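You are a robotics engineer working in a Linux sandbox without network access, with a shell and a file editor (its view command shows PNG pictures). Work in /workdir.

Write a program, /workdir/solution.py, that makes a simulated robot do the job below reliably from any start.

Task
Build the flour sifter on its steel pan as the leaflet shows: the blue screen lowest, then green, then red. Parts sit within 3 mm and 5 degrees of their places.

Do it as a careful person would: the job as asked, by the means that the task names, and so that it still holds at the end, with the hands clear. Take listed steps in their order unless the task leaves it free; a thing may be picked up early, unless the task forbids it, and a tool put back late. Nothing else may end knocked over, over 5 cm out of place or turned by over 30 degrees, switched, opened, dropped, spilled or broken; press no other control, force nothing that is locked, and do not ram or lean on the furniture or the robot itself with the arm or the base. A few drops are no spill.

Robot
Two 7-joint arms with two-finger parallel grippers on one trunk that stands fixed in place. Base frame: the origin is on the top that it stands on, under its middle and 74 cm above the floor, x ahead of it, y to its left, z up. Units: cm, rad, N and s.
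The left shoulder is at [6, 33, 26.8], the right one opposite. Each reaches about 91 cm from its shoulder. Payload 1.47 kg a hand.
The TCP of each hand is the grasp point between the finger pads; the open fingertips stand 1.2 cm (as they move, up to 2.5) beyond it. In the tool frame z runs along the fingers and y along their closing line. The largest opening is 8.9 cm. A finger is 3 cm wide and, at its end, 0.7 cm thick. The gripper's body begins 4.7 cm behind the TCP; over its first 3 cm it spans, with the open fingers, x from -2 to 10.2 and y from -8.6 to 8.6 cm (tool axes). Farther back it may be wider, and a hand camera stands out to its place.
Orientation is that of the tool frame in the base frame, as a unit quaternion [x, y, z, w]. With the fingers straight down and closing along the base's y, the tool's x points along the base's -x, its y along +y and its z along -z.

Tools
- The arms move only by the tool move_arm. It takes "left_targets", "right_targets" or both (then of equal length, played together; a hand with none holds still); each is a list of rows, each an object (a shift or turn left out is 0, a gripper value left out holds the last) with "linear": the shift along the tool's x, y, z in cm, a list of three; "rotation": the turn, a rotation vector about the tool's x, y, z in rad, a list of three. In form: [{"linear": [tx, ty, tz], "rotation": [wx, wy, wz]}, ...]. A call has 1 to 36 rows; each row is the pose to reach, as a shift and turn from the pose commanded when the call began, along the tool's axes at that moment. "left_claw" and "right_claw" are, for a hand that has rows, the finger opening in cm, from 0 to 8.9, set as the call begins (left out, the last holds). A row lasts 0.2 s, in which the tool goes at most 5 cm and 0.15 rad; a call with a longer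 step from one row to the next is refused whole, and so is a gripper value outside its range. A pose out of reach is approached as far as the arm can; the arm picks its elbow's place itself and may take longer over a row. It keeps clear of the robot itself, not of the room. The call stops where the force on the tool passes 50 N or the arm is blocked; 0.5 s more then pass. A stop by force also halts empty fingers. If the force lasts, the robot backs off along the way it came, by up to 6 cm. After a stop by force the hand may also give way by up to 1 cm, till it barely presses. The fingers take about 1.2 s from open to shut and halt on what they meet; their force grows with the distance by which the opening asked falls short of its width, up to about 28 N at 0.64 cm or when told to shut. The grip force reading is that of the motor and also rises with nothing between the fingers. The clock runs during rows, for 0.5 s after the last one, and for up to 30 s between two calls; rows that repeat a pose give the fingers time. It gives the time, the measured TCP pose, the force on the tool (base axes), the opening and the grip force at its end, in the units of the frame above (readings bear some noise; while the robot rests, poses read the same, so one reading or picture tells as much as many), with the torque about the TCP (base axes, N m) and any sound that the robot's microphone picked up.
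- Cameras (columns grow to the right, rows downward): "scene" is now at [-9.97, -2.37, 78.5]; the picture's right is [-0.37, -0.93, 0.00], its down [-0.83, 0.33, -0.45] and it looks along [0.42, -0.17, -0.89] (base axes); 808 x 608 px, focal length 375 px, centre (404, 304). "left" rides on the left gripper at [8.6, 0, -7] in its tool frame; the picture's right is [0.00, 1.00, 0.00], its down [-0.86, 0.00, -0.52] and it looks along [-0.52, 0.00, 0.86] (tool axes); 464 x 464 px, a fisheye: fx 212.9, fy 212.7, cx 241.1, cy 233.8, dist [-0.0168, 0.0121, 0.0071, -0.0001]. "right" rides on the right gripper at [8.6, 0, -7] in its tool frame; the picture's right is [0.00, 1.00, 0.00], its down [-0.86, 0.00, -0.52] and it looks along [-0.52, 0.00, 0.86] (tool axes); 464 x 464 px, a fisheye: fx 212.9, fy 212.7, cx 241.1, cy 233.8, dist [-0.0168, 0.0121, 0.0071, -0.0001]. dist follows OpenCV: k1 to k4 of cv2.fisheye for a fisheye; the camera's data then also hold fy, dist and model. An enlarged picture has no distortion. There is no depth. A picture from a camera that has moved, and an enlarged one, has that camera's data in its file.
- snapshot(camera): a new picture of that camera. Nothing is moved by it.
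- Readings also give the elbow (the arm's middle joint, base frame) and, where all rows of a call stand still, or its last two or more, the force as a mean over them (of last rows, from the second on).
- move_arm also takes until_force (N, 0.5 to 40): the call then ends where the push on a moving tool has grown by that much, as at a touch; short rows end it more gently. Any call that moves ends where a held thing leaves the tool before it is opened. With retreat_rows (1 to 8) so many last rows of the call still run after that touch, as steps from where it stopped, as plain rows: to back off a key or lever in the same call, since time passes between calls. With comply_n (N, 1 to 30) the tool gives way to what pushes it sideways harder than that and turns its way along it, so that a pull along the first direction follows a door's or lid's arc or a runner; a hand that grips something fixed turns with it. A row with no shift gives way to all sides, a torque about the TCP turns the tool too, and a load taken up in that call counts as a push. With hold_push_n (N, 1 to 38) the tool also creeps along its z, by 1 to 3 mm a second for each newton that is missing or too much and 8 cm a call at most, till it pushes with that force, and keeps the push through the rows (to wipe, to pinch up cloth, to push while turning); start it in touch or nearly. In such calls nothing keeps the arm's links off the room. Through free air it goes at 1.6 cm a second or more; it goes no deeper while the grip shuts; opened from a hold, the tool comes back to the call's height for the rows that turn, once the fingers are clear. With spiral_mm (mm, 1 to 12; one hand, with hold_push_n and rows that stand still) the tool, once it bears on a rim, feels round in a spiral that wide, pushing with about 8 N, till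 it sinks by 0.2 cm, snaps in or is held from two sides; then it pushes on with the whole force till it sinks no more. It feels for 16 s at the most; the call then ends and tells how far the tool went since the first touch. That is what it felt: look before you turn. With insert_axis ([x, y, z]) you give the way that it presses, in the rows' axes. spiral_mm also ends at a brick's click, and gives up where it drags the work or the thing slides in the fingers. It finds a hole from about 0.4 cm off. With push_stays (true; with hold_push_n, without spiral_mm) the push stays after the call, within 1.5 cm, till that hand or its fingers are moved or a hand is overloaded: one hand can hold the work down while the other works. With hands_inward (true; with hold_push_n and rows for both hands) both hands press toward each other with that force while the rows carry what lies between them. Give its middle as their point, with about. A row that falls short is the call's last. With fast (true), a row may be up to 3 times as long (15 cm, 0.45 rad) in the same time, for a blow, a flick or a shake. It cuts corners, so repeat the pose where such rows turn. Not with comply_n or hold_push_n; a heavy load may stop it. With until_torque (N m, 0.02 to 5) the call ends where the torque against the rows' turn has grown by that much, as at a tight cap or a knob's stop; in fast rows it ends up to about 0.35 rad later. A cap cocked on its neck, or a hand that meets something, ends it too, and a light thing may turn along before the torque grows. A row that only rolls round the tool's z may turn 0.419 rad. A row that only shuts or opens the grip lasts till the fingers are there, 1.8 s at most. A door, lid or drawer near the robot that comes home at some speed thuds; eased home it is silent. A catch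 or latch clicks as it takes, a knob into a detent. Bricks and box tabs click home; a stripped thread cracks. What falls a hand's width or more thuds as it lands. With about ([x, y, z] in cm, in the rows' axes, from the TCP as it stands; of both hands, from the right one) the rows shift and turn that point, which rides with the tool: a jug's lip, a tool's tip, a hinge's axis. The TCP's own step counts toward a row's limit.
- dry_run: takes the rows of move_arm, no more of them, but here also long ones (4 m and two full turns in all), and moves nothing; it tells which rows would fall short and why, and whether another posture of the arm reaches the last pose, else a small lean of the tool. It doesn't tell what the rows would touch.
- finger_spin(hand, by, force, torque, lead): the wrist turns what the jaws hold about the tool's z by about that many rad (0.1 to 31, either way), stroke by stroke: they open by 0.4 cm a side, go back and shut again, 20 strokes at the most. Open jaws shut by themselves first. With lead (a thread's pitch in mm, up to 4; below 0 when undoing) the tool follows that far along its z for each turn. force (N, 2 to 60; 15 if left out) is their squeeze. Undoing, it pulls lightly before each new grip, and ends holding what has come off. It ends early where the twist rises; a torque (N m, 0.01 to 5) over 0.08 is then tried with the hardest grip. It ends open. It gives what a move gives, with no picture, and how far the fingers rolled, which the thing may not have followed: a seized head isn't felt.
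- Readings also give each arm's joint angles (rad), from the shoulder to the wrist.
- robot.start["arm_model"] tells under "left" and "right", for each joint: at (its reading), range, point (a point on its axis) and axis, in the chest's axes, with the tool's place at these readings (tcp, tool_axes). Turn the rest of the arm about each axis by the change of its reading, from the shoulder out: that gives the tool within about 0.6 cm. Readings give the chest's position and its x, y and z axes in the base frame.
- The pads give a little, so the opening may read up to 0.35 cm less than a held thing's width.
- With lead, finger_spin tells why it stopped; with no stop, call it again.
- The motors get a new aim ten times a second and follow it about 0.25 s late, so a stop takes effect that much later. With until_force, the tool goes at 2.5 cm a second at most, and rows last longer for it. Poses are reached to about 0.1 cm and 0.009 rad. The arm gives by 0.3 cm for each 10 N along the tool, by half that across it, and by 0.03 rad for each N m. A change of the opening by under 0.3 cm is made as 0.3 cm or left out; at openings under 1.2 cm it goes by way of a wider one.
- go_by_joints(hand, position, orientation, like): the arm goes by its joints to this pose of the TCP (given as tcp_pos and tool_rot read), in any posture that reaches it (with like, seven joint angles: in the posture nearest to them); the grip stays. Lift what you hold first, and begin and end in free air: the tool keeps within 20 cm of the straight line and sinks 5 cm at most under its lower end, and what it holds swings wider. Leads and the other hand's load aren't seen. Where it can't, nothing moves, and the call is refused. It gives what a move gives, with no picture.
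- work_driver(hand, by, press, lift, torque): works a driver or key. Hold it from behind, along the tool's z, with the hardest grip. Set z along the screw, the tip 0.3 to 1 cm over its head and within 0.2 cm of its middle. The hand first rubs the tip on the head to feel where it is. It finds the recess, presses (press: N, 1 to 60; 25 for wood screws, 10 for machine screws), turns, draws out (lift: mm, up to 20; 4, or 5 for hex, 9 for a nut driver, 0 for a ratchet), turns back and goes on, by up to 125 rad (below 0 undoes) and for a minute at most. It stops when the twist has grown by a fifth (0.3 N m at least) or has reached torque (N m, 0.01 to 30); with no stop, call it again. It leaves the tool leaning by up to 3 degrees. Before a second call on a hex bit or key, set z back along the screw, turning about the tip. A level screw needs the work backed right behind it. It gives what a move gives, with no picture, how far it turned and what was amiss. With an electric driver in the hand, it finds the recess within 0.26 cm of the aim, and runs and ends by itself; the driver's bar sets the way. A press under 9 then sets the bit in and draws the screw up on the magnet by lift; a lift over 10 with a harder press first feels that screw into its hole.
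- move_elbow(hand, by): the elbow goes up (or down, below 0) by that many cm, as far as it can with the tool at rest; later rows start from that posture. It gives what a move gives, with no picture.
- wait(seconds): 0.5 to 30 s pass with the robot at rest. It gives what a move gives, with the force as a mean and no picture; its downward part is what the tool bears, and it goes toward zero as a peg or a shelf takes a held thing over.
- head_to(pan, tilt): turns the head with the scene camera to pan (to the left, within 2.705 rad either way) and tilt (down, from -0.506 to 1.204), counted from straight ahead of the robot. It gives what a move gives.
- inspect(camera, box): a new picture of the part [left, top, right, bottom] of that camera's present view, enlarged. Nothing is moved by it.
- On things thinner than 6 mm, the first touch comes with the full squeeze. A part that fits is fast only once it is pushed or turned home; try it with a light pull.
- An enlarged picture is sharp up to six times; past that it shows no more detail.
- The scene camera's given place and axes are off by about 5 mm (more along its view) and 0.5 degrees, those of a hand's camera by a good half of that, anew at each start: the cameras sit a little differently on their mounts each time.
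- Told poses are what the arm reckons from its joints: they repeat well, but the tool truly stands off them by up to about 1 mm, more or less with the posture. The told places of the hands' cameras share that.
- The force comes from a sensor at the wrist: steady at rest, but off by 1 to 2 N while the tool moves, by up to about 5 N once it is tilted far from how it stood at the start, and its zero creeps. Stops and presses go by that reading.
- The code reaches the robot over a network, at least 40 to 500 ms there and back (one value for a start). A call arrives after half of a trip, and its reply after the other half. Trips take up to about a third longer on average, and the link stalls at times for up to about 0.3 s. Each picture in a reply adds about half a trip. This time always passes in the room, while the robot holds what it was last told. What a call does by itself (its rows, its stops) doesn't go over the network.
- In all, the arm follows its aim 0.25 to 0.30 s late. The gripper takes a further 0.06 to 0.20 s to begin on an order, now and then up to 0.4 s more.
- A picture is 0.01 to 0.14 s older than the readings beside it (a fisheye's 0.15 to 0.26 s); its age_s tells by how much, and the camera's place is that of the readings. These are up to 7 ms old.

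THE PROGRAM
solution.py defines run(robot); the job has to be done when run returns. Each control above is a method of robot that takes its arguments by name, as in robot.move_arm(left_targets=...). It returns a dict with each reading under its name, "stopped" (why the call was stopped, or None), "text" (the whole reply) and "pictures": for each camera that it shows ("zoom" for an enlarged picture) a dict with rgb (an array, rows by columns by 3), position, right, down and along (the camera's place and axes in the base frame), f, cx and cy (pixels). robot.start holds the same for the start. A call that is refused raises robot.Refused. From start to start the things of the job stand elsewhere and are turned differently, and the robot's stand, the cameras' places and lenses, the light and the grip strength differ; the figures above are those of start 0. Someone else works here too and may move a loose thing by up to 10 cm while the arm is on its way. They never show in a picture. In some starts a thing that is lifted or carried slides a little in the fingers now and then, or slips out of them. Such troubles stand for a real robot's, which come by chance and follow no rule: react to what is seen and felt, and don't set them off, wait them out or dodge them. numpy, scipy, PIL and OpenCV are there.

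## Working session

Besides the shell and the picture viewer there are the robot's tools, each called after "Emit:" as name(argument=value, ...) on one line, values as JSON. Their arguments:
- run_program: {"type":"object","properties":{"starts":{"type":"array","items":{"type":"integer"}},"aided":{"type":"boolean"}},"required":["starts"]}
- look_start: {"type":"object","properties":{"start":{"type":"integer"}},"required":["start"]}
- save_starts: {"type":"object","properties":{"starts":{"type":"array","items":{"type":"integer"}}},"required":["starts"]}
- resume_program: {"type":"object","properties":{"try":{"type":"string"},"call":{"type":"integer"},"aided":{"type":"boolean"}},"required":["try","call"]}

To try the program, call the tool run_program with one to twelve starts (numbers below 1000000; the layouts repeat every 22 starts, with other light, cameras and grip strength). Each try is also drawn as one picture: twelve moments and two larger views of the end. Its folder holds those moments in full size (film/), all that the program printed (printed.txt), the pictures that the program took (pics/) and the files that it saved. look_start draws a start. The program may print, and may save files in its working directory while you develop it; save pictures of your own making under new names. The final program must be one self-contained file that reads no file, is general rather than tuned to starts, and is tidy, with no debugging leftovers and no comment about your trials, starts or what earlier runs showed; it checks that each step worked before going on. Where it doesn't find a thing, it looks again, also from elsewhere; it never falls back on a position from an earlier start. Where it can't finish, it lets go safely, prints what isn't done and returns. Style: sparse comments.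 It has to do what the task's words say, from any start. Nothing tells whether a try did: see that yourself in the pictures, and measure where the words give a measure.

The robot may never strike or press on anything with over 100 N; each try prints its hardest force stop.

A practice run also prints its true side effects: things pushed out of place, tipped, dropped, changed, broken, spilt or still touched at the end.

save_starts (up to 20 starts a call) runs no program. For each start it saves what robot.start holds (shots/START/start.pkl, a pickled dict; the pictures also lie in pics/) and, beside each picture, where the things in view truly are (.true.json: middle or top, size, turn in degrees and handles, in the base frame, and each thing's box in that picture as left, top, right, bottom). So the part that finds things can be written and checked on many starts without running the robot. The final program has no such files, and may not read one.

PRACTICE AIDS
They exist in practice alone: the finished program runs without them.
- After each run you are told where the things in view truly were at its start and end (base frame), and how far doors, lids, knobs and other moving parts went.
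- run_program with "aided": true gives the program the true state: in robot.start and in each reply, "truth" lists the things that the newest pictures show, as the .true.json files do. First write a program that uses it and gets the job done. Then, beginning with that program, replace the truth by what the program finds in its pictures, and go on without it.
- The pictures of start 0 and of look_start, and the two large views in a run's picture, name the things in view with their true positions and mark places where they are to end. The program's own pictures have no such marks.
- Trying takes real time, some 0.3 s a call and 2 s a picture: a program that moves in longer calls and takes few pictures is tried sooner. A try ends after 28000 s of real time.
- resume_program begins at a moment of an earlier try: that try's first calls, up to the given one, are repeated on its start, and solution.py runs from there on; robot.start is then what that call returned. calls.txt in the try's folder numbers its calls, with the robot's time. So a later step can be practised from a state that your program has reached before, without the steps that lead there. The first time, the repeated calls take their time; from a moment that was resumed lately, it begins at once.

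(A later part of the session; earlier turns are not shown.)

```bash
cd /workdir; cp dev/main.py solution.py; python3 -m py_compile solution.py && echo ok; wc -l solution.py; sed -n 1,520p solution.py
```

```text
ok
992 solution.py
"""Builds the flour sifter on its pan. Units are cm, rad and N; places are in the base frame."""
from collections import namedtuple
from dataclasses import dataclass, field, replace
from itertools import product

import cv2
import numpy as np
from numpy.linalg import norm
from scipy.ndimage import maximum_filter
from scipy.signal import fftconvolve
from scipy.spatial.transform import Rotation


@dataclass(frozen=True)
class Shape:
    radius: float
    height: float
    edges: list         # circles that show in a picture: radius, height
    solids: list        # rings that block the view: inner and outer radius, foot, top
    tip: float = 0.0    # height of the fingertips over the foot in the grip
    offset: float = 0.0  # distance of the grip from the axis
    width: float = 0.0  # thickness at the grip
    entry: float = 0.0  # way from the first possible touch down to the seat

    @property
    def inside(self):
        """Whether it goes into a frame, not onto it."""
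        return self.radius < 4.1


FRAME = Shape(4.4, 4.0, [(4.39, 3.99), (4.19, 4.01), (4.09, 3.9), (3.37, 1.0), (4.4, 0.74)],
              [(4.15, 4.35, 0.7, 3.9)], tip=2.0, offset=4.12, width=0.55, entry=0.7)
SCREEN = Shape(4.0, 2.2, [(4.0, 0.9), (3.49, 0.91), (4.01, 0.18), (0.89, 0.35), (0.6, 2.05), (0.44, 2.21)],
               [(3.55, 3.93, 0, 0.87), (0, 0.52, 0, 2.05)], tip=0.7, width=1.18, entry=3.0)
PAN = Shape(4.4, 3.6, [(4.39, 3.59), (4.19, 3.6), (4.09, 3.51)], [(4.15, 4.35, 0, 3.5)])
SWEEPER = Shape(3.3, 1.6, [(1.035, 1.6), (0.665, 1.6), (1.04, 0.03)], [(0.72, 1.0, 0, 1.56)],
                tip=0.72, width=2.06, entry=1.8)
LID = Shape(4.4, 3.0, [(4.39, 0.88), (4.29, 1.02), (1.09, 2.81), (0.9, 3.02)],
            [(0, 4.25, 0, 0.85), (0, 1.02, 0, 2.8)], tip=1.35, width=2.18, entry=0.7)
SHAPES = {'pan': PAN, 'frame': FRAME, 'sweeper': SWEEPER, 'lid': LID,
          'blue screen': SCREEN, 'green screen': SCREEN, 'red screen': SCREEN}

# The leaflet's order, with the height of each part's foot.
ORDER = [('pan', 0.0),
         ('frame', 2.9), ('blue screen', 3.9), ('sweeper', 4.3),
         ('frame', 6.2), ('green screen', 7.2), ('sweeper', 7.6),
         ('frame', 9.5), ('red screen', 10.5), ('sweeper', 10.9),
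         ('lid', 12.8)]

UP = np.array([0.0, 0.0, 1.0])
OUTWARD = dict(left=1, right=-1)
SHOULDER = {side: np.array([6.0, 33.0 * sign]) for side, sign in OUTWARD.items()}
TRUNK = [(0.0, 0.0, 4.5, 60.0)] + [(*place, 6.5, 35.0) for place in SHOULDER.values()]
YAWS = np.radians(np.arange(0, 360, 15))
FINGERTIP = 2.5
WRIST = 24.7
CREEP = 0.05  # of the hand away from its shoulder, as it comes down on something
ENTERED = 0.55  # from this height over its seat a part slides home when let go
TONES = np.float32([[1 / 3, 1 / 3, 1 / 3], [1, 0, -1], [-0.5, 1, -0.5]])


class Trouble(Exception):
    """A step did not go as it should."""


@dataclass(eq=False)
class Part:
    name: str
    at: np.ndarray  # middle of its foot
    tilt: np.ndarray = field(default_factory=lambda: np.zeros(3))  # rotation vector

    @property
    def shape(self):
        return SHAPES[self.name]

    def shifted(self, by):
        return replace(self, at=self.at + by)

    def sits_at(self, seat):
        misfit = norm(self.at - seat) + self.shape.radius * norm(self.tilt)
        return misfit < (1.0 if self.shape is SWEEPER else 0.4)


# Geometry

def wrap(angle):
    return (angle + np.pi) % (2 * np.pi) - np.pi


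def ramp(value, low, high):
    return np.clip((value - low) / (high - low), 0, 1)


def steps(reach, step):
    n = int(np.ceil(reach / step - 1e-6))
    return np.arange(-n, n + 1) * step


def grid(*axes):
    return np.stack(np.meshgrid(*axes, indexing='ij'), -1).reshape(-1, len(axes))


def block(*spans):
    return grid(*[np.linspace(low, high, int(np.ceil((high - low) / 2)) + 1) for low, high in spans])


def circle(radius, height, n):
    angles = np.linspace(0, 2 * np.pi, n, endpoint=False)
    return np.c_[radius * np.cos(angles), radius * np.sin(angles), np.full(n, height)]


def in_solids(points, solids):
    r, z = np.hypot(points[..., 0], points[..., 1]), points[..., 2]
    return np.any([(r >= inner) & (r <= outer) & (z > foot) & (z < top) for inner, outer, foot, top in solids], 0)


def attitude(pose):
    """A pose is x, y, z, the bearing of the hand's camera, and the fingers' lean toward it."""
    return Rotation.from_euler('ZY', [pose[3] + np.pi, pose[4] + np.pi])


def raised(pose, by):
    return pose + [0, 0, by, 0, 0]


def at_height(pose, height):
    return raised(pose, height - pose[2])


def trace(way, step, turn):
    poses = []
    for a, b in zip(way, way[1:]):
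        n = int(max(norm(b[:3] - a[:3]) / step, norm(b[3:] - a[3:]) / turn)) + 1
        poses += list(np.linspace(a, b, n + 1)[1:])
    return np.array(poses)


def hand_points(opening):
    """Points on the hand's outside, in the tool frame."""
    gap = opening / 2
    finger = np.vstack([block((-1.6, 1.6), (gap, gap + 0.7), (1.6, FINGERTIP)),
                        block((-1.6, 1.6), (gap + 1.5, gap + 1.5), (-2, 1.6)),
                        block((-1.4, 1.4), (gap + 2, 5.4 + 0.4 * opening), (-6, -2.8))])
    return np.vstack([finger, finger * [1, -1, 1],
                      block((-2.6, 2.6), (-5.2, 5.2), (-4.6, -4.6)), block((-3.6, 7.5), (-1, 1), (-10, -10)),
                      block((-5.8, -5.8), (-1.8, 1.8), (-12, -8)), block((7.5, 11), (-1.6, 1.6), (-9.5, -6.6)),
                      circle(5.8, -11, 12), circle(5, -17, 12), circle(5, -23, 12)])


def in_hand(points, opening):
    x, y, z = abs(points[..., 0]), abs(points[..., 1]) - opening / 2, points[..., 2]
    finger = (x < 2) & (y > -0.3) & (y < np.interp(z, [-6, -1, 1.8, 2], [13, 1.9, 1.9, 1.1])) & (z < 2.8)
    return finger | ((x < 3) & (y < 5) & (z < -4.2))


# Pictures

def project(pic, points):
    d = np.asarray(points, float) - pic['position']
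    x, y, z = d @ pic['right'], d @ pic['down'], d @ pic['along']
    if pic.get('model') == 'fisheye':
        r = np.hypot(x, y)
        angle = np.arctan2(r, z)
        scale = angle * np.polyval([*pic['dist'][::-1], 1], angle ** 2) / np.maximum(r, 1e-9)
    else:
        scale = 1 / np.maximum(z, 1e-3)
    return np.stack([pic['cx'] + pic['f'] * x * scale, pic['cy'] + pic.get('fy', pic['f']) * y * scale], -1)


def sample(image, uv):
    uv = np.clip(uv, -1e4, 1e4).astype(np.float32)
    return cv2.remap(image, uv[..., 0], uv[..., 1], cv2.INTER_LINEAR)


def blur(image, sigma):
    return cv2.GaussianBlur(image.astype(np.float32), (0, 0), sigma)


def edge_field(pic, shape, sigma):
    weights = np.float32([0.35 if shape is SCREEN else 1, 1.3, 1.3])  # a mesh is full of colourless edges
    image = blur(pic['rgb'], sigma)
    level = (blur(image, 4 * sigma) + 8) * 8 / sigma
    gx, gy = (cv2.Sobel(image, -1, *order) / level @ (TONES.T * weights) for order in ((1, 0), (0, 1)))
    return np.dstack([(gx * gx).sum(2), (gx * gy).sum(2), (gy * gy).sum(2)])


def edge_at(edges, uv, normal):
    """Strength of the edge across `normal`, and how well it runs that way."""
    e = sample(edges, uv)
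    u, v = normal[..., 0], normal[..., 1]
    across = np.maximum(e[..., 0] * u * u + 2 * e[..., 1] * u * v + e[..., 2] * v * v, 0)
    return np.sqrt(across), (across / (e[..., 0] + e[..., 2] + 1e-9)) ** 3


def edge_votes(edges, uv, normal):
    strength, aligned = edge_at(edges, uv, normal)
    return (strength / np.hypot(strength, 0.05) * aligned).mean(1)


def outline(pic, part, hides):
    """The points of a part's edges that are in view, from its foot, and their normals in the picture."""
    shape, at, tilt = part.shape, part.at, Rotation.from_rotvec(part.tilt).as_matrix()
    points = np.vstack([circle(r, z, 96 if r > 2 or shape is SWEEPER else 32) for r, z in shape.edges]) @ tilt.T
    rays = points[:, None] + (pic['position'] - at - points)[:, None] * np.linspace(0.004, 0.85, 150)[:, None]
    uv = project(pic, at + points)
    seen = ~(in_solids(rays @ tilt, shape.solids) | hides(at + rays)).any(1)
    seen &= (uv > 6).all(1) & (uv < np.array(pic['rgb'].shape[1::-1]) - 7).all(1)
    along = project(pic, at + points + 0.01 * np.cross(tilt[:, 2], points)) - uv
    normal = along[:, ::-1] * [1, -1] / norm(along, axis=1)[:, None]
    return points[seen], normal[seen]


def fit_edges(pic, guess, span, depth, hides):
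    """Fits a part within `span` across and `depth` along the sight; also gives the share of its edges found."""
    sight = guess.at - pic['position']
    scale = pic['f'] / norm(sight)
    basis = np.array([[1, 0, 0], [0, 1, 0], sight / sight[2]])

    points, normal = outline(pic, guess, hides)
    if len(points) < 40:
        return guess, 0.0
    edges = edge_field(pic, guess.shape, max(1.5, 0.05 * scale))
    places = guess.at + grid(steps(span, 0.1), steps(span, 0.1), steps(max(depth - 0.3, 0), 0.3)) @ basis
    votes = np.concatenate([edge_votes(edges, project(pic, some[:, None] + points[::3]), normal[::3])
                            for some in np.array_split(places, len(places) // 1000 + 1)])
    at = places[np.argmax(votes)]

    points, normal = outline(pic, replace(guess, at=at), hides)
    if len(points) < 40:
        return guess, 0.0
    uv = project(pic, at + points)
    motions = [*np.eye(3), *(np.cross(axis, points) for axis in np.eye(3)[:2])]
    gain = np.stack([((project(pic, at + points + 0.002 * motion) - uv) * normal).sum(1) / (0.002 * scale)
                     for motion in motions], 1)
    line = steps(0.5, 0.01)
    strength, aligned = edge_at(edge_field(pic, guess.shape, max(0.8, 0.016 * scale)),
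                                uv[:, None] + normal[:, None] * line[:, None] * scale, normal[:, None])
    strength = cv2.GaussianBlur(strength, (0, 1), 1.5)
    crests = (strength > np.roll(strength, 1, 1)) & (strength > np.roll(strength, -1, 1))
    crests = crests * aligned * strength ** 2 / (strength ** 2 + 0.015 ** 2)

    def settle(change):
        for _ in range(20):
            weight = crests * np.exp(-0.5 * ((line - (gain @ change)[:, None]) / 0.025) ** 2)
            stiffness = gain.T @ (gain * weight.sum(1)[:, None]) + np.diag([0.01, 0.01, 0.01, 40, 40])
            change = np.linalg.solve(stiffness, gain.T @ (weight @ line))
        return Part(guess.name, at + change[:3], guess.tilt + [*change[3:], 0]), weight.sum(1).mean()

    shifts = grid(steps(0.21, 0.03), steps(0.21, 0.03), steps(min(depth, 0.48), 0.06)) @ basis
    nearness = crests @ np.exp(-0.5 * ((line[:, None] - line) / 0.025) ** 2)
    index = np.clip(np.rint((shifts @ gain[:, :3].T - line[0]) * 100).astype(int), 0, len(line) - 1)
    votes = nearness[np.arange(len(points)), index].sum(1)
    return max((settle(np.r_[shift, 0, 0]) for shift in shifts[np.argsort(-votes)[:36:5]]), key=lambda fit: fit[1])


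def fit_tilted(pic, guess, hides):
    """Like fit_edges for a part that lies askew: draws poses at random, then ever closer round the best."""
    points, normal = (rows[::3] for rows in outline(pic, guess, hides))
    if len(points) < 14:
        return guess, 0.0
    middle = guess.shape.height / 2 * UP
    points = Rotation.from_rotvec(-guess.tilt).apply(points) - middle
    scale = pic['f'] / norm(guess.at - pic['position'])
    random = np.random.default_rng(0)
    poses = np.r_[guess.at + middle, guess.tilt] + random.uniform(-1, 1, (20000, 6)) * [2, 2, 1.5, 0.35, 0.35, 0]
    for width, keep in zip(np.geomspace(0.16, 0.02, 9), np.geomspace(2000, 10, 9).astype(int)):
        places = poses[:, None, :3] + points @ Rotation.from_rotvec(-poses[:, 3:]).as_matrix()
        edges = edge_field(pic, guess.shape, max(1.2, 0.6 * width * scale))
        best = poses[np.argsort(-edge_votes(edges, project(pic, places), normal))[:keep]]
        spread = width * np.array([1, 1, 1.5, 0.25, 0.25, 0])
        poses = np.vstack([best, random.choice(best, 10000) + random.normal(0, spread, (10000, 6))])
    centre, tilt = best[0, :3], best[0, 3:]
    return fit_edges(pic, Part(guess.name, centre - Rotation.from_rotvec(tilt).apply(middle), tilt), 0.3, 0.3, hides)


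CELL = 0.2
XS, YS = np.arange(-6, 76, CELL), np.arange(-70, 64, CELL)
GROUND = grid(XS, YS, [0]).reshape(len(XS), len(YS), 3)
PATCH = steps(5.4, CELL)[:, None] + 1j * steps(5.4, CELL)


def ring_mean(image, inner, outer, turns=0):
    """Mean over an annulus round each cell, or its harmonic with so many turns."""
    kernel = ((abs(PATCH) >= inner) & (abs(PATCH) <= outer)) * np.exp(-1j * turns * np.angle(PATCH))
    mean = fftconvolve(image, kernel[::-1, ::-1] / abs(kernel).sum(), 'same')
    return mean if turns else mean.real


def peaks(score, least):
    cells = np.argwhere((score == maximum_filter(score, 21)) & (score > least))
    return [(score[i, j], GROUND[i, j].copy()) for i, j in cells]


def opened(mask, rows, columns):
    return cv2.morphologyEx(mask.astype(np.uint8), cv2.MORPH_OPEN, np.ones((rows, columns), np.uint8))


class Overview:
    """A picture laid flat on the table, in tones (light, warm, green) relative to the wood."""

    def __init__(self, pic):
        self.pic = pic
        self.image = np.log(blur(pic['rgb'], 0.7) + 8) @ TONES.T
        uv = project(pic, GROUND)
        self.seen = norm(GROUND - pic['position'], axis=2) < 1.7 * pic['position'][2]
        self.seen &= sample(blur(pic['rgb'].max(2), 2), uv) > 12
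        tones = sample(self.image, uv)[self.seen]
        tones = tones[tones[:, 0] > np.percentile(tones[:, 0], 90) - 0.9]
        self.image -= np.median(tones[tones[:, 1] > np.percentile(tones[:, 1], 85) - 0.15], axis=0)

    def tones(self, height):
        return sample(self.image, project(self.pic, GROUND + height * UP)).transpose(2, 0, 1)

    def grey(self, height):
        return ramp(self.tones(height)[1], -0.1, -0.25)

    def rims(self, height):
        gx, gy = np.gradient(self.tones(height) * np.float32([0.5, 1, 1])[:, None, None], axis=(1, 2))
        slope = gx + 1j * gy
        bearing = (slope * slope).sum(0) / ((abs(slope) ** 2).sum(0) + 0.02 ** 2)
        return ring_mean(bearing, 4.1, 4.55, 2).real

    def parts(self):
        """The parts that stand on the table, the surest first."""
        light, warm, green = self.tones(0.9)
        colours = dict(blue=ramp(warm, -0.5, -0.85), green=ramp(green, 0.08, 0.28),
                       red=ramp(green, -0.1, -0.3) * ramp(warm, -0.25, 0))
        scores = {f'{name} screen': 0.3 + ring_mean(tint, 3.5, 4.0) - ring_mean(tint, 2, 3) - ring_mean(tint, 4.6, 5.2)
                  for name, tint in colours.items()}
        plain = (ring_mean(sum(colours.values()), 0, 5) < 0.05) & (ring_mean(light, 2.4, 5.4) > -0.85)
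        plain &= ring_mean(ramp(self.tones(3.8)[0], -0.5, -0.8), 4.8, 5.4) < 0.42

        knob_light, knob_warm, _ = self.tones(2.5)
        knob = ring_mean(knob_light, 0, 0.8) - ring_mean(light, 2.4, 4) < -0.3
        knob &= ring_mean(knob_warm, 0, 0.8) - ring_mean(warm, 2.4, 4) > 0.15
        grey = self.grey(0.9)
        disc = (ring_mean(grey, 2.4, 4) > 0.8) & (ring_mean(grey, 4.8, 5.4) < 0.6)
        scores['lid'] = 1.25 * self.rims(0.9) * (plain & knob & disc)

        grey = self.grey(3.8)
        inside = ring_mean(grey, 0, 3.8)
        wall = self.rims(3.8) * (plain & (ring_mean(grey, 3.8, 4.4) > 0.5) & (ring_mean(grey, 4.8, 5.4) < 0.65))
        scores['frame'] = wall * (inside < 0.78)
        scores['pan'] = wall * ((inside > 0.9) & ~knob)

        _, warm, green = self.tones(0.45)
        orange = ramp(warm, 0.1, 0.6) * ramp(green, -0.5, -0.3)
        hub = np.maximum(ring_mean(orange, 0, 1.2), 0) * (abs(ring_mean(green, 0, 1.2) + 0.04) < 0.13)
        arms = abs(ring_mean(orange, 1.7, 3.1, 3)) / (ring_mean(orange, 1.7, 3.1) + 0.015)
        scores['sweeper'] = 1.25 * np.sqrt(hub) * arms

        free = ring_mean(self.seen, 0, 4.5) > 0.97
        for x, y, radius, _ in TRUNK:
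            free &= norm(GROUND - [x, y, 0], axis=2) > radius + 2
        found = [(value, Part(name, at)) for name, score in scores.items() for value, at in peaks(score * free, 0.62)]
        found = [part for _, part in sorted(found, key=lambda entry: -entry[0])]
        return [part for i, part in enumerate(found) if all(norm(part.at - other.at) > 3.5 for other in found[:i])]

    def leaflets(self):
        """The x of the leaflets' common foot line, and each one's span in y."""
        grey = self.grey(0) > 0.5
        foot = np.roll(grey, -2, 0) & np.roll(grey, -40, 0) & ~np.roll(grey, 2, 0) & self.seen
        lengths = foot.sum(1) * CELL * (XS > 30) * (XS < 66)
        if lengths.max() < 15:
            return None
        row = int(np.argmax(lengths > 0.6 * lengths.max())) + 1
        count, runs = cv2.connectedComponents(opened((grey & self.seen)[None, row + 4], 1, 25))
        spans = [runs[0] == i for i in range(1, count)]
        return XS[row], [YS[span][[0, -1]] for span in spans if foot[row - 3:row + 4, span].any(0).mean() > 0.4]

    def clutter(self):
        """Coloured or dark things on the table, as x, y and radius."""
        light, warm, green = self.tones(0)
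        odd = (warm > 0.18) | (light < -0.8) | (abs(green) > 0.2)
        wood = ~odd & (warm > -0.15) & self.seen
        table = YS[wood.sum(0) * CELL > 12][0] + 1 < GROUND[..., 1]
        contours, _ = cv2.findContours(opened(odd & table & self.seen & (GROUND[..., 0] > 12), 9, 9),
                                       cv2.RETR_EXTERNAL, cv2.CHAIN_APPROX_SIMPLE)
        circles = [cv2.minEnclosingCircle(contour) for contour in contours]
        return [(XS[0] + row * CELL, YS[0] + column * CELL, size * CELL) for (column, row), size in circles]


class Calibration:
    """Kalman filter for the middles of the pan and of the stack's rim, and for each hand camera's error."""

    COLUMNS = dict(pan=slice(0, 2), rim=slice(2, 4), left=slice(4, 7), right=slice(7, 10))

    def __init__(self):
        self.state = np.zeros(10)
        self.cover = np.diag([0] * 4 + [0.25 ** 2] * 6)

    def __getitem__(self, name):
        return self.state[self.COLUMNS[name]]

    def doubt(self, name):
        return np.sqrt(np.diag(self.cover)[self.COLUMNS[name]].max())

    def stack_moved(self, place):
        self.state[:4] += np.tile(place[:2] - self['rim'], 2)
        self.cover[:4, :4] += np.tile(np.eye(2), (2, 2)) * 9

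    def rim_touched(self):
        self.cover[2:4, 2:4] += np.eye(2) * 0.12 ** 2

    def update(self, seen, noise, **terms):
        rows = np.zeros((len(seen), len(self.state)))
        for name, matrix in terms.items():
            rows[:, self.COLUMNS[name]] = matrix
        gain = self.cover @ rows.T @ np.linalg.inv(rows @ self.cover @ rows.T + np.eye(len(seen)) * noise ** 2)
        self.state += gain @ (seen - rows @ self.state)
        self.cover -= gain @ rows @ self.cover


class Arm:
    def __init__(self, robot, side):
        self.robot, self.side = robot, side
        self.read(robot.start)
        self.lens = robot.start['pictures'][side]
        self.mount = {key: self.rotation.inv().apply(self.lens[key]) for key in ('right', 'down', 'along')}
        self.eye = self.to_tool(self.lens['position'])

    def read(self, reply):
        self.position = np.array(reply[f'{self.side}_tcp_pos'], float)
        self.rotation = Rotation.from_quat(reply[f'{self.side}_tool_rot'])
        self.opening = reply[f'{self.side}_opening']
        return reply

    def to_tool(self, points):
        return (points - self.position) @ self.rotation.as_matrix()

    def to_base(self, point):
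        return self.position + self.rotation.apply(point)

    def azimuth(self, position):
        x, y = position[:2] - SHOULDER[self.side]
        middle = 0.5 * OUTWARD[self.side]
        return middle + wrap(np.arctan2(y, x) - middle)

    def pose_at(self, position, yaw, lean):
        azimuth = self.azimuth(position)
        return np.r_[position, azimuth + wrap(yaw - azimuth), lean]

    @property
    def pose(self):
        _, y, z = self.rotation.as_matrix().T
        yaw = np.arctan2(y[1], y[0]) + np.pi / 2
        return self.pose_at(self.position, yaw, np.arcsin(z[:2] @ [np.cos(yaw), np.sin(yaw)]))

    def bringing(self, hold, place, yaw, lean):
        """The pose that has the tool-frame point `hold` at `place`."""
        return self.pose_at(place - attitude([0, 0, 0, yaw, lean]).apply(hold), yaw, lean)

    def strain(self, pose):
        """How awkward a pose is for this arm; infinite where it is surely out of reach."""
        wrist = (pose[:3] - attitude(pose).apply(WRIST * UP))[:2]
        reach, roll = norm(wrist - SHOULDER[self.side]), abs(pose[3] - self.azimuth(pose))
        if roll > 2.4 or not 18.5 < reach < 68 or min(norm(wrist - place) for place in SHOULDER.values()) < 17:
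            return np.inf
        return 0.5 * roll + 0.03 * abs(reach - 38) + max(0, 22 - reach, 0.2 * (reach - 58)) + 4 * abs(pose[4])

    def rows(self, poses):
        inverse, rows, last = self.rotation.inv(), [], np.zeros(3)
        for pose in poses:
            turn = (inverse * attitude(pose)).as_rotvec()
            last = turn * (1 - 2 * np.pi / norm(turn)) if norm(turn - last) > np.pi else turn
            rows.append(dict(linear=self.to_tool(pose[:3]).tolist(), rotation=last.tolist()))
        return {f'{self.side}_targets': rows}

    def reaches(self, *way):
        try:
            return self.robot.dry_run(**self.rows(trace([self.pose, *way], 10, 0.6)))['text'].startswith('every')
        except self.robot.Refused:
            return False

    def move(self, *way, step=4.0):
        poses = trace([self.pose, *way, way[-1], way[-1]], step, 0.13)
        while len(poses):
            count = min(36, int(np.sum(np.cumsum(abs(poses[:, 3] - self.pose[3]) > 2.8) == 0)))
            reply = self.read(self.robot.move_arm(**self.rows(poses[:count])))
            if reply['stopped'] or norm(self.position - poses[count - 1, :3]) > 1.0:
                raise Trouble(f"{self.side} arm: {reply['stopped'] or 'fell short'}")
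            poses = poses[count:]

    def lower(self, pose):
        """Goes gently to `pose`; tells whether a touch ended the move."""
        poses = trace([self.pose, pose], max(0.35, norm(pose[:3] - self.position) / 30), 0.13)
        touched = bool(self.read(self.robot.move_arm(**self.rows(poses), until_force=4))['stopped'])
        if not touched and norm(self.position - pose[:3]) > 0.4:
            raise Trouble(f'{self.side} arm: fell short')
        return touched

    def grip(self, opening):
        self.read(self.robot.move_arm(**{f'{self.side}_targets': [dict(linear=[0, 0, 0])],
                                         f'{self.side}_claw': opening}))

    def aloft(self, degrees, reach):
        """A pose high over the table, so many degrees outward from straight ahead."""
        yaw = OUTWARD[self.side] * np.radians(degrees)
        return np.r_[SHOULDER[self.side] + reach * np.array([np.cos(yaw), np.sin(yaw)]), 31, yaw, 0]

    def swing(self, degrees, reach):
        """Goes aloft, with the elbow up."""
        pose = self.aloft(degrees, reach)
        self.read(self.robot.go_by_joints(hand=self.side, position=pose[:3].tolist(),
                                          orientation=attitude(pose).as_quat().tolist(),
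                                          like=[-float(np.radians(degrees)), -0.3, 0, 2.1, 0, 1.3, 0]))

    @property
    def outward(self):
        return np.degrees(OUTWARD[self.side] * self.azimuth(self.position))

    def rise(self, *other_ways):
        """Up, and in toward the shoulder as far as that height needs; or else by another way that is open."""
        pose = self.pose
        if pose[2] < 29:
            up, high = at_height(pose, max(pose[2], 21)), at_height(pose, 31)
            spoke = pose[:2] - SHOULDER[self.side]
            inward = high + np.r_[spoke * (np.clip(norm(spoke), 28, 52) / norm(spoke) - 1), 0, 0, 0]
            forward = high + [10, 0, 0, 0, 0]
            ways = [[up, inward], [up, forward], [forward], *other_ways]
```

```bash
cd /workdir; sed -n 520,1000p solution.py
```

```text
            ways = [[up, inward], [up, forward], [forward], *other_ways]
            self.move(*next((way for way in ways if self.reaches(*way)), ways[0]))

    def ready(self):
        self.rise()
        if self.outward > 75:
            self.swing(60, 42)
        self.swing(-10, 34)

    def park(self):
        self.rise()
        if self.outward < -25:
            self.swing(-10, 34)
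        if self.outward < 55:
            self.swing(60, 42)
        if self.outward < 135:
            self.swing(140, 48)

    def overview(self):
        return Overview(self.robot.snapshot(camera=self.side)['pictures'][self.side])

    def zoom(self, point, radius):
        lens = dict(self.lens, position=self.to_base(self.eye),
                    **{key: self.rotation.apply(axis) for key, axis in self.mount.items()})
        middle, half = project(lens, point), lens['f'] * radius / norm(point - lens['position'])
        box = np.clip(np.r_[middle - half, middle + half], 0, len(lens['rgb']))
        return self.robot.inspect(camera=self.side, box=[int(edge) for edge in box])['pictures']['zoom']


View = namedtuple('View', 'arm pose')


@dataclass
class Plan:
    arm: Arm
    part: Part
    hold: np.ndarray   # the part's foot in the tool frame
    grasp: np.ndarray  # pose at the part
    put: np.ndarray    # pose at the stack

    @property
    def lookout(self):
        return raised(self.grasp, self.part.shape.height - self.part.shape.tip + 4.5)

    def check_grip(self):
        if abs(self.arm.opening - self.part.shape.width) > 0.25:
            raise Trouble(f'the {self.part.name} is not between the fingers')


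class Job:
    def __init__(self, robot):
        self.robot = robot
        self.arms = [Arm(robot, side) for side in OUTWARD]
        self.calibration = Calibration()
        self.built = 1
        self.loose = []
        self.clutter = []
        self.leaflets = None
        self.stack_known = False
        self.tried = []   # plans for the next part
        self.ghosts = []  # parts that were not confirmed by a close look
        self.carried = None
        self.stack_in_doubt = False

    # What is known of the table

    @property
    def stack(self):
        return self.calibration['rim']

    def level(self, index):
        name, foot = ORDER[index]
        return Part(name, np.r_[self.stack, foot])

    @property
    def top(self):
        return max(foot + SHAPES[name].height for name, foot in ORDER[:self.built])

    def wanted(self, name):
        return sum(name == other for other, _ in ORDER[self.built:]) - sum(name == part.name for part in self.loose)

    def complete(self):
        return self.stack_known and all(self.wanted(name) <= 0 for name in SHAPES)

    def on_stack(self, part):
        return norm(part.at[:2] - self.stack) < 4.4

    def gaps(self, poses, points, but=None, stack=True):
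        """How far tool-frame points stay off each thing on the table, at each of these poses."""
        points = np.array([pose[:3] + attitude(pose).apply(points) for pose in poses])
        posts = [(*part.at[:2], part.shape.radius, part.at[2] + part.shape.height)
                 for part in self.loose if part is not but]
        posts += [(*thing, 22.0) for thing in self.clutter]
        posts = np.array(posts + TRUNK + [(*self.stack, 4.4, self.top)] * stack)
        x, y, z = points.T[..., None]
        gaps = [np.maximum(np.hypot(x - posts[:, 0], y - posts[:, 1]) - posts[:, 2], z - posts[:, 3])]
        if self.leaflets:
            foot, spans = self.leaflets
            gaps.append(foot + 18.5 - x)
            gaps += [np.max([(foot - x) * 0.85 + z * 0.52, low - y, y - high], 0) for low, high in spans]
        return np.hstack([gap.min(0) for gap in gaps])

    def behind_stack(self, place, eye):
        sight = np.linspace(place, place + (eye[:2] - place) * self.top / eye[2], 20)
        return self.stack_known and norm(sight - self.stack, axis=1).min() < 4.5

    def take_in(self, view):
        """Adds the missing parts that a picture shows."""
        for part in view.parts():
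            if self.leaflets:
                foot, spans = self.leaflets
                if part.at[0] > foot and any(low - 3 < part.at[1] < high + 3 for low, high in spans):
                    continue
            if (self.behind_stack(part.at[:2], view.pic['position'])
                    or any(norm(part.at - other.at) < 4 for other in self.loose)
                    or sum(norm(part.at - other.at) < 2.5 for other in self.ghosts) > 1):
                continue
            if part.name == 'pan' and not self.stack_known:
                self.calibration.stack_moved(part.at)
                self.stack_known = True
            elif self.wanted(part.name) > 0:
                self.loose.append(part)
        self.clutter = [thing for thing in self.clutter if thing[2] > 5.5 or all(
            norm(part.at[:2] - thing[:2]) > 5.5 for part in self.loose + [self.level(0)])]

    def find_stack(self, view):
        """Finds the stack's rim again, where it was or near by."""
        eye = view.pic['position']
        filled = ring_mean(view.grey(self.top), 0, 3.8) > 0.6
        rims = [at + self.top * UP for _, at in peaks(view.rims(self.top) * filled * view.seen, 0.55)]
        rims = [at for at in rims if all(norm(np.cross(part.at + 2 * UP - eye, at - eye)) > 3 * norm(at - eye)
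                                         for part in self.loose)]
        nearest = min(rims, key=lambda at: norm(at[:2] - self.stack), default=None)
        if nearest is not None and 2.2 < norm(nearest[:2] - self.stack) < 14:
            self.calibration.stack_moved(nearest)

    def survey(self):
        """Looks over the table with the head."""
        for arm in self.arms:
            arm.park()
        self.robot.head_to(pan=-0.05, tilt=1.05)
        view = Overview(self.robot.inspect(camera='scene', box=[170, 135, 670, 490])['pictures']['zoom'])
        self.loose = []
        self.leaflets = self.leaflets or view.leaflets()
        self.clutter = [thing for thing in view.clutter() if not self.behind_stack(thing[:2], view.pic['position'])]
        self.take_in(view)
        return view

    def search(self):
        """Looks with the hands' cameras for what is still missing."""
        for arm, (degrees, reach) in product(self.arms[::-1], ((60, 34), (20, 34), (-25, 44), (-65, 32))):
            if self.complete():
                return
            self.make_room(arm)
            arm.rise()
            arm.swing(degrees, reach)
            self.take_in(arm.overview())

    # Measuring with a hand's camera; places are as that camera sees them

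    def offset(self, arm):
        return arm.rotation.apply(self.calibration[arm.side])

    def locate(self, arm, guess, span, depth=1.2, sure=False, askew=False, behind=None):
        shape, offset = guess.shape, self.offset(arm)
        wall = [(4.05, 4.5, 0, self.top + 0.1)]

        def hides(points):
            points = points - offset
            hidden = in_hand(arm.to_tool(points), arm.opening)
            if shape is SWEEPER and arm.opening < shape.width + 0.2:
                hidden[:] = False
            if shape.inside and self.on_stack(guess):
                hidden |= in_solids(points - np.r_[self.stack, 0], wall)
            if behind:
                load = behind.part.shape
                hidden |= in_solids(points - arm.to_base(behind.hold), [(0, load.radius + 0.3, -0.3, load.height)])
            return hidden

        pic = arm.zoom(guess.at + shape.height / 2 * UP, max(radius for radius, _ in shape.edges) + span + 0.7)
        fits = [fit_edges(pic, guess, span, depth, hides)]
        if askew:
            fits += [fit_tilted(pic, replace(guess, tilt=tilt), hides) for tilt in (np.zeros(3), *circle(0.55, 0, 6))]
        found, score = max(fits, key=lambda fit: fit[1] - 0.1 * norm(fit[0].tilt))
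        return found if score > (0.46 if sure or shape is SWEEPER else 0.33) else None

    def locate_load(self, plan):
        """Where the carried part is seen, in the tool frame."""
        arm, name = plan.arm, plan.part.name
        plan.check_grip()
        found = self.locate(arm, Part(name, arm.to_base(plan.hold) + self.offset(arm)), 1.0)
        if not found:
            raise Trouble(f'the {name} is not seen upright in the fingers')
        return arm.to_tool(found.at)

    def locate_rim(self, arm):
        """The middle of the stack's rim; the pan's and the frames' look alike."""
        foot = (self.top - PAN.height) * UP
        guess = Part('pan', foot + np.r_[self.stack, 0] + self.offset(arm))
        found = self.locate(arm, guess, 1.8, 0.18, behind=self.carried)
        if not found:
            raise Trouble('the stack is not seen where it was')
        if norm(found.at - guess.at) > 0.6 + 3 * self.calibration.doubt(arm.side):
            self.calibration.stack_moved(found.at)
        self.calibration.update(found.at - foot, 0.04, rim=np.eye(3, 2), **{arm.side: arm.rotation.as_matrix()})
        return found.at + PAN.height * UP

    def locate_seat(self, arm):
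        """Where the next part's foot is to go, and the way from there to the pan's axis."""
        (below, below_foot), (name, foot) = ORDER[self.built - 1:self.built + 1]
        seat = self.locate_rim(arm) + (foot - self.top) * UP
        axis = seat + np.r_[self.calibration['pan'] - self.stack, 0]
        if name == 'sweeper':
            step = (foot - below_foot) * UP
            screen = self.locate(arm, Part(below, seat - step), 0.4, 0.18, behind=self.carried)
            if not screen:
                raise Trouble(f'the {below} is not seen in the stack')
            seat = screen.at + step
        return seat, (axis - seat) * [1, 1, 0]

    # Planning

    def routes(self, arm, start, end, points, but=None, shares=(0.3, 0.5, 0.7)):
        """Ways to `end` that keep low for one of these shares of the distance, the clearest first."""
        def way(height, share, bulge):
            bend = at_height(start + share * (end - start), height) + [bulge, 0, 0, 0, 0]
            crest = at_height(bend, max(height, end[2] + 1))
            return [at_height(start, height), bend, crest, crest, at_height(end, crest[2]), end]

        def cost(way):
            poses = trace([start, *way], 3, 0.3)
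            crowding = np.maximum(2 - self.gaps(poses, points, but), 0) ** 2
            return crowding.sum() + 0.002 * poses[:, 2].sum() + sum(np.isinf(arm.strain(pose)) for pose in poses)

        heights = np.arange(min(start[2], end[2]), 32, 2.0)
        return sorted((way(*choice) for choice in product(heights, shares, (0, 8, 18))), key=cost)

    def viewpoint(self, put):
        """The pose from which the camera looks down into the stack, past the part in the fingers."""
        yaw, lean = put[3:]
        view = raised(put, self.top + 2 - 10 * lean - ORDER[self.built][1])
        view[:2] -= (5.5 + 6 * lean) * np.array([np.cos(yaw), np.sin(yaw)])
        return view

    def plans(self, name):
        """Ways to take a part of this name and put it on the stack, the best first."""
        shape, seat = SHAPES[name], self.level(self.built).at
        parts = [part for part in self.loose if part.name == name]
        parts = [part for part in parts if self.on_stack(part)] or parts
        hand, rated = hand_points(shape.width + 2.2), []
        for arm, offset, lean in product(self.arms, {shape.offset, -shape.offset}, (0, -0.35)):
            hold = [0, offset, FINGERTIP] - attitude([0, 0, 0, 0, lean]).inv().apply((shape.tip - 0.8 * lean) * UP)
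            puts = [arm.bringing(hold, seat, yaw, lean) for yaw in YAWS]
            costs = np.array([max(arm.strain(put), arm.strain(self.viewpoint(put)))
                              - 2 * min(3, self.gaps([put, self.viewpoint(put)], hand, stack=False).min())
                              + sum(0.3 * (abs(old.put[3] - put[3]) < 0.4) for old in self.tried if old.arm is arm)
                              for put in puts])
            for part, yaw in product(parts, YAWS):
                sideways, tilt, _ = Rotation.from_euler('Z', -yaw).apply(part.tilt)
                grasp = arm.bringing(hold, part.at, yaw, lean - tilt)
                totals = costs + [0.3 * abs(put[3] - grasp[3]) for put in puts] + arm.strain(grasp)
                room = self.gaps([grasp], hand, part, not self.on_stack(part)).min()
                if np.isfinite(totals.min()) and room > -0.3:
                    cost = totals.min() + 30 * abs(sideways) - 2 * min(3, room) - 0.5 * (arm.outward < 100)
                    cost += 12 * abs(lean) * (shape is FRAME)  # a curved wall twists between leaning pads
                    cost += sum(2 * np.exp(-(old.grasp[3] - grasp[3]) ** 2) + 1 for old in self.tried
                                if old.arm is arm and norm(old.part.at - part.at) < 3)
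                    rated.append((cost, Plan(arm, part, hold, grasp, puts[totals.argmin()])))
        return [plan for _, plan in sorted(rated, key=lambda entry: entry[0])]

    def approach(self, arm, goal):
        """A way for the empty hand, which comes down only near its goal."""
        way_out = self.routes(arm, goal, at_height(arm.pose, 21), hand_points(4.4), shares=[0.3])[0]
        return [*way_out[-2::-1], goal]

    def carry(self, plan):
        shape = plan.part.shape
        load = plan.hold + attitude(plan.grasp).inv().apply(circle(shape.radius, -0.5, 12))
        start, points = raised(plan.grasp, 3), np.vstack([hand_points(shape.width), load])
        return [start, *self.routes(plan.arm, start, self.viewpoint(plan.put), points, plan.part)[0]]

    def make_room(self, arm):
        for other in self.arms:
            if other is not arm:
                other.park()

    def by_turns(self, options):
        """Goes through the best options of each arm, with that arm standing ready."""
        for arm in dict.fromkeys(option.arm for option in options):
            self.make_room(arm)
            arm.ready()
            yield from [option for option in options if option.arm is arm][:20]

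    def choose(self, name):
        for plan in self.by_turns(self.plans(name)):
            self.tried.append(plan)
            if plan.arm.reaches(*self.approach(plan.arm, plan.lookout), plan.grasp,
                                *self.carry(plan), raised(plan.put, 5), plan.put):
                return plan
        self.ghosts += [part for part in self.loose if part.name == name]
        raise Trouble(f'no {name} is found within reach')

    def look_down_on_stack(self):
        """Takes an empty hand over the stack."""
        place, hand = np.r_[self.stack, self.checking_height(0) + 2], hand_points(4.4)
        views = [View(arm, arm.pose_at(place, yaw, 0)) for arm, yaw in product(self.arms, YAWS)]
        views.sort(key=lambda view: view.arm.strain(view.pose) + 10 * self.calibration.doubt(view.arm.side)
                   - 2 * min(3, self.gaps([view.pose], hand).min()))
        for arm, pose in self.by_turns(views):
            way = self.approach(arm, pose)
            if arm.reaches(*way):
                arm.grip(4.4)
                arm.move(*way)
                return arm
        raise Trouble('the stack is out of reach')

    # The steps

    def pick(self, plan):
        arm, part, shape = plan.arm, plan.part, plan.part.shape
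        arm.grip(shape.width + (1.2 if self.on_stack(part) else 2.2))
        arm.move(*self.approach(arm, plan.lookout))
        found = self.locate(arm, part.shifted(self.offset(arm)), 2.0)
        if not found:
            self.ghosts.append(part)
            raise Trouble(f'the {part.name} is not where it was')
        self.calibration.update((found.at - part.at)[2:], 0.1, **{arm.side: arm.rotation.as_matrix()[2:]})
        part.at = found.at - self.offset(arm)
        plan.grasp = arm.bringing(plan.hold, part.at, *plan.grasp[3:])
        over = raised(plan.grasp, shape.height - shape.tip + 1.5)
        if not arm.reaches(over, plan.grasp):
            raise Trouble(f'the {part.name} is out of reach from this side')
        arm.move(over)
        if arm.lower(plan.grasp):
            raise Trouble(f'the fingers met something on the way down to the {part.name}')
        arm.grip(0)
        plan.check_grip()
        self.carried = plan

    def seat(self, plan, seat, held):
        """Lowers the part till it bears; tells whether it has entered."""
        arm, shape = plan.arm, plan.part.shape
        put = arm.bringing(held, seat, *plan.put[3:])
        spoke = put[:2] - SHOULDER[arm.side]
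        put[:2] -= CREEP * spoke / norm(spoke)
        hover = raised(put, shape.entry + 0.9)
        arm.move(at_height(put, max(arm.position[2], hover[2])), hover)
        touched = arm.lower(raised(put, -0.6))
        plan.check_grip()
        if touched and (arm.to_base(held) - seat)[2] > ENTERED:
            held = self.locate_load(plan)  # it may have slid in the fingers
        return touched and (arm.to_base(held) - seat)[2] < ENTERED

    def place(self, plan):
        arm, part = plan.arm, plan.part
        self.stack_in_doubt = True
        arm.move(*self.carry(plan))
        for attempt in range(4):
            seat, inward = self.locate_seat(arm)
            held = self.locate_load(plan)
            if attempt == 0:
                centred = slice(0 if part.shape is FRAME else 1, 2)
                self.calibration.update((held - plan.hold)[centred], 0.2, **{arm.side: np.eye(3)[centred]})
            # The joints have play: aim toward the pan's axis, so that it doesn't add up.
            nudge = circle(0.1, 0, 3)[attempt - 1] if attempt else inward * 0.1 / max(norm(inward), 0.1)
            if self.seat(plan, seat + nudge, held):
                break
            self.calibration.rim_touched()
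            view = self.viewpoint(plan.put)
            arm.move(at_height(arm.pose, view[2]), view)
        else:
            raise Trouble(f'the {part.name} does not go in')
        arm.grip(part.shape.width + 1.0)
        self.carried = None
        self.loose.remove(part)
        arm.move(at_height(arm.pose, self.checking_height(arm.pose[4])))
        found = self.locate(arm, Part(part.name, seat), 1.0, sure=True)
        if not found or not found.sits_at(seat):
            raise Trouble(f'the {part.name} does not sit in its place')
        self.count_built(arm)
        self.stack_in_doubt = False

    def count_built(self, arm):
        self.built += 1
        self.tried = []
        if self.built < len(ORDER):
            self.calibration.rim_touched()
            self.locate_rim(arm)

    def checking_height(self, lean):
        part = self.level(self.built)
        return max(self.top, part.at[2] + part.shape.height) + FINGERTIP + 5 - 10 * lean

    def check_stack(self):
        """Looks whether the stack is clear, or the next part is on it already, home or lying loose."""
        arm, part = self.look_down_on_stack(), self.level(self.built)
        seat, rise = part.at + self.offset(arm), part.shape.entry / 2
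        below = self.level(self.built - 1).shifted(self.offset(arm))
        uncovered = part.shape is LID and self.locate(arm, below, 1.0)  # from above, the open stack resembles the lid
        if self.wanted(part.name) > 0 and not uncovered:
            found = (self.locate(arm, Part(part.name, seat), 1.0, sure=True)
                     or self.locate(arm, Part(part.name, seat + rise * UP), 2.0, rise + 0.6, askew=True))
            if found and found.sits_at(seat):
                return self.count_built(arm)
            if found:
                return self.loose.append(found.shifted(-self.offset(arm)))
        self.locate_rim(arm)

    def set_down(self, plan):
        """Takes the carried part back to where it stood."""
        arm = plan.arm
        clear = at_height(arm.pose, max(arm.position[2], self.viewpoint(plan.put)[2]))
        self.succeeds(arm.move, clear, *self.carry(plan)[-2::-1])
        if arm.opening > 0.25:
            arm.lower(at_height(arm.pose, plan.grasp[2] - 0.6))

    def let_go(self):
        if self.carried:
            self.carried.arm.grip(0)
            if self.carried.arm.opening > 0.25:
                self.set_down(self.carried)
            self.carried = None
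        for arm in self.arms:
            if arm.opening < 2.4 and arm.position[2] < 29:
                arm.grip(arm.opening + 1.2)
            start = at_height(arm.pose, max(arm.position[2], 9))
            arm.rise(*self.routes(arm, start, arm.aloft(-10, 34), hand_points(arm.opening))[:20])

    def take_stock(self):
        self.let_go()
        view = self.survey()
        self.search()
        if self.stack_in_doubt and not self.succeeds(self.check_stack):
            self.find_stack(view)
            raise Trouble('the stack is not clear to build on')
        if not self.complete():
            self.ghosts = []
        if not self.stack_known:
            raise Trouble('the pan is not found')

    def add_part(self):
        plan = self.choose(ORDER[self.built][0])
        self.pick(plan)
        self.place(plan)

    def withdraw(self):
        self.let_go()
        for arm in self.arms:
            arm.park()

    def succeeds(self, step, *arguments):
        try:
            step(*arguments)
        except (Trouble, self.robot.Refused) as trouble:
            print(f'Setback: {trouble}')
            return False
        return True

    def build(self):
        in_order, setbacks = False, [0] * len(ORDER)
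        while self.built < len(ORDER) and setbacks[self.built] < 8:
            index = self.built
            in_order = self.succeeds(self.add_part if in_order else self.take_stock)
            setbacks[index] += not in_order
        if not any(self.succeeds(self.withdraw) for _ in range(3)):
            print('The hands could not be taken clear.')


def run(robot):
    job = Job(robot)
    job.build()
    left = [name for name, _ in ORDER[job.built:]]
    print('Not done: ' + ', '.join(left) if left else 'The sifter is built.')
```

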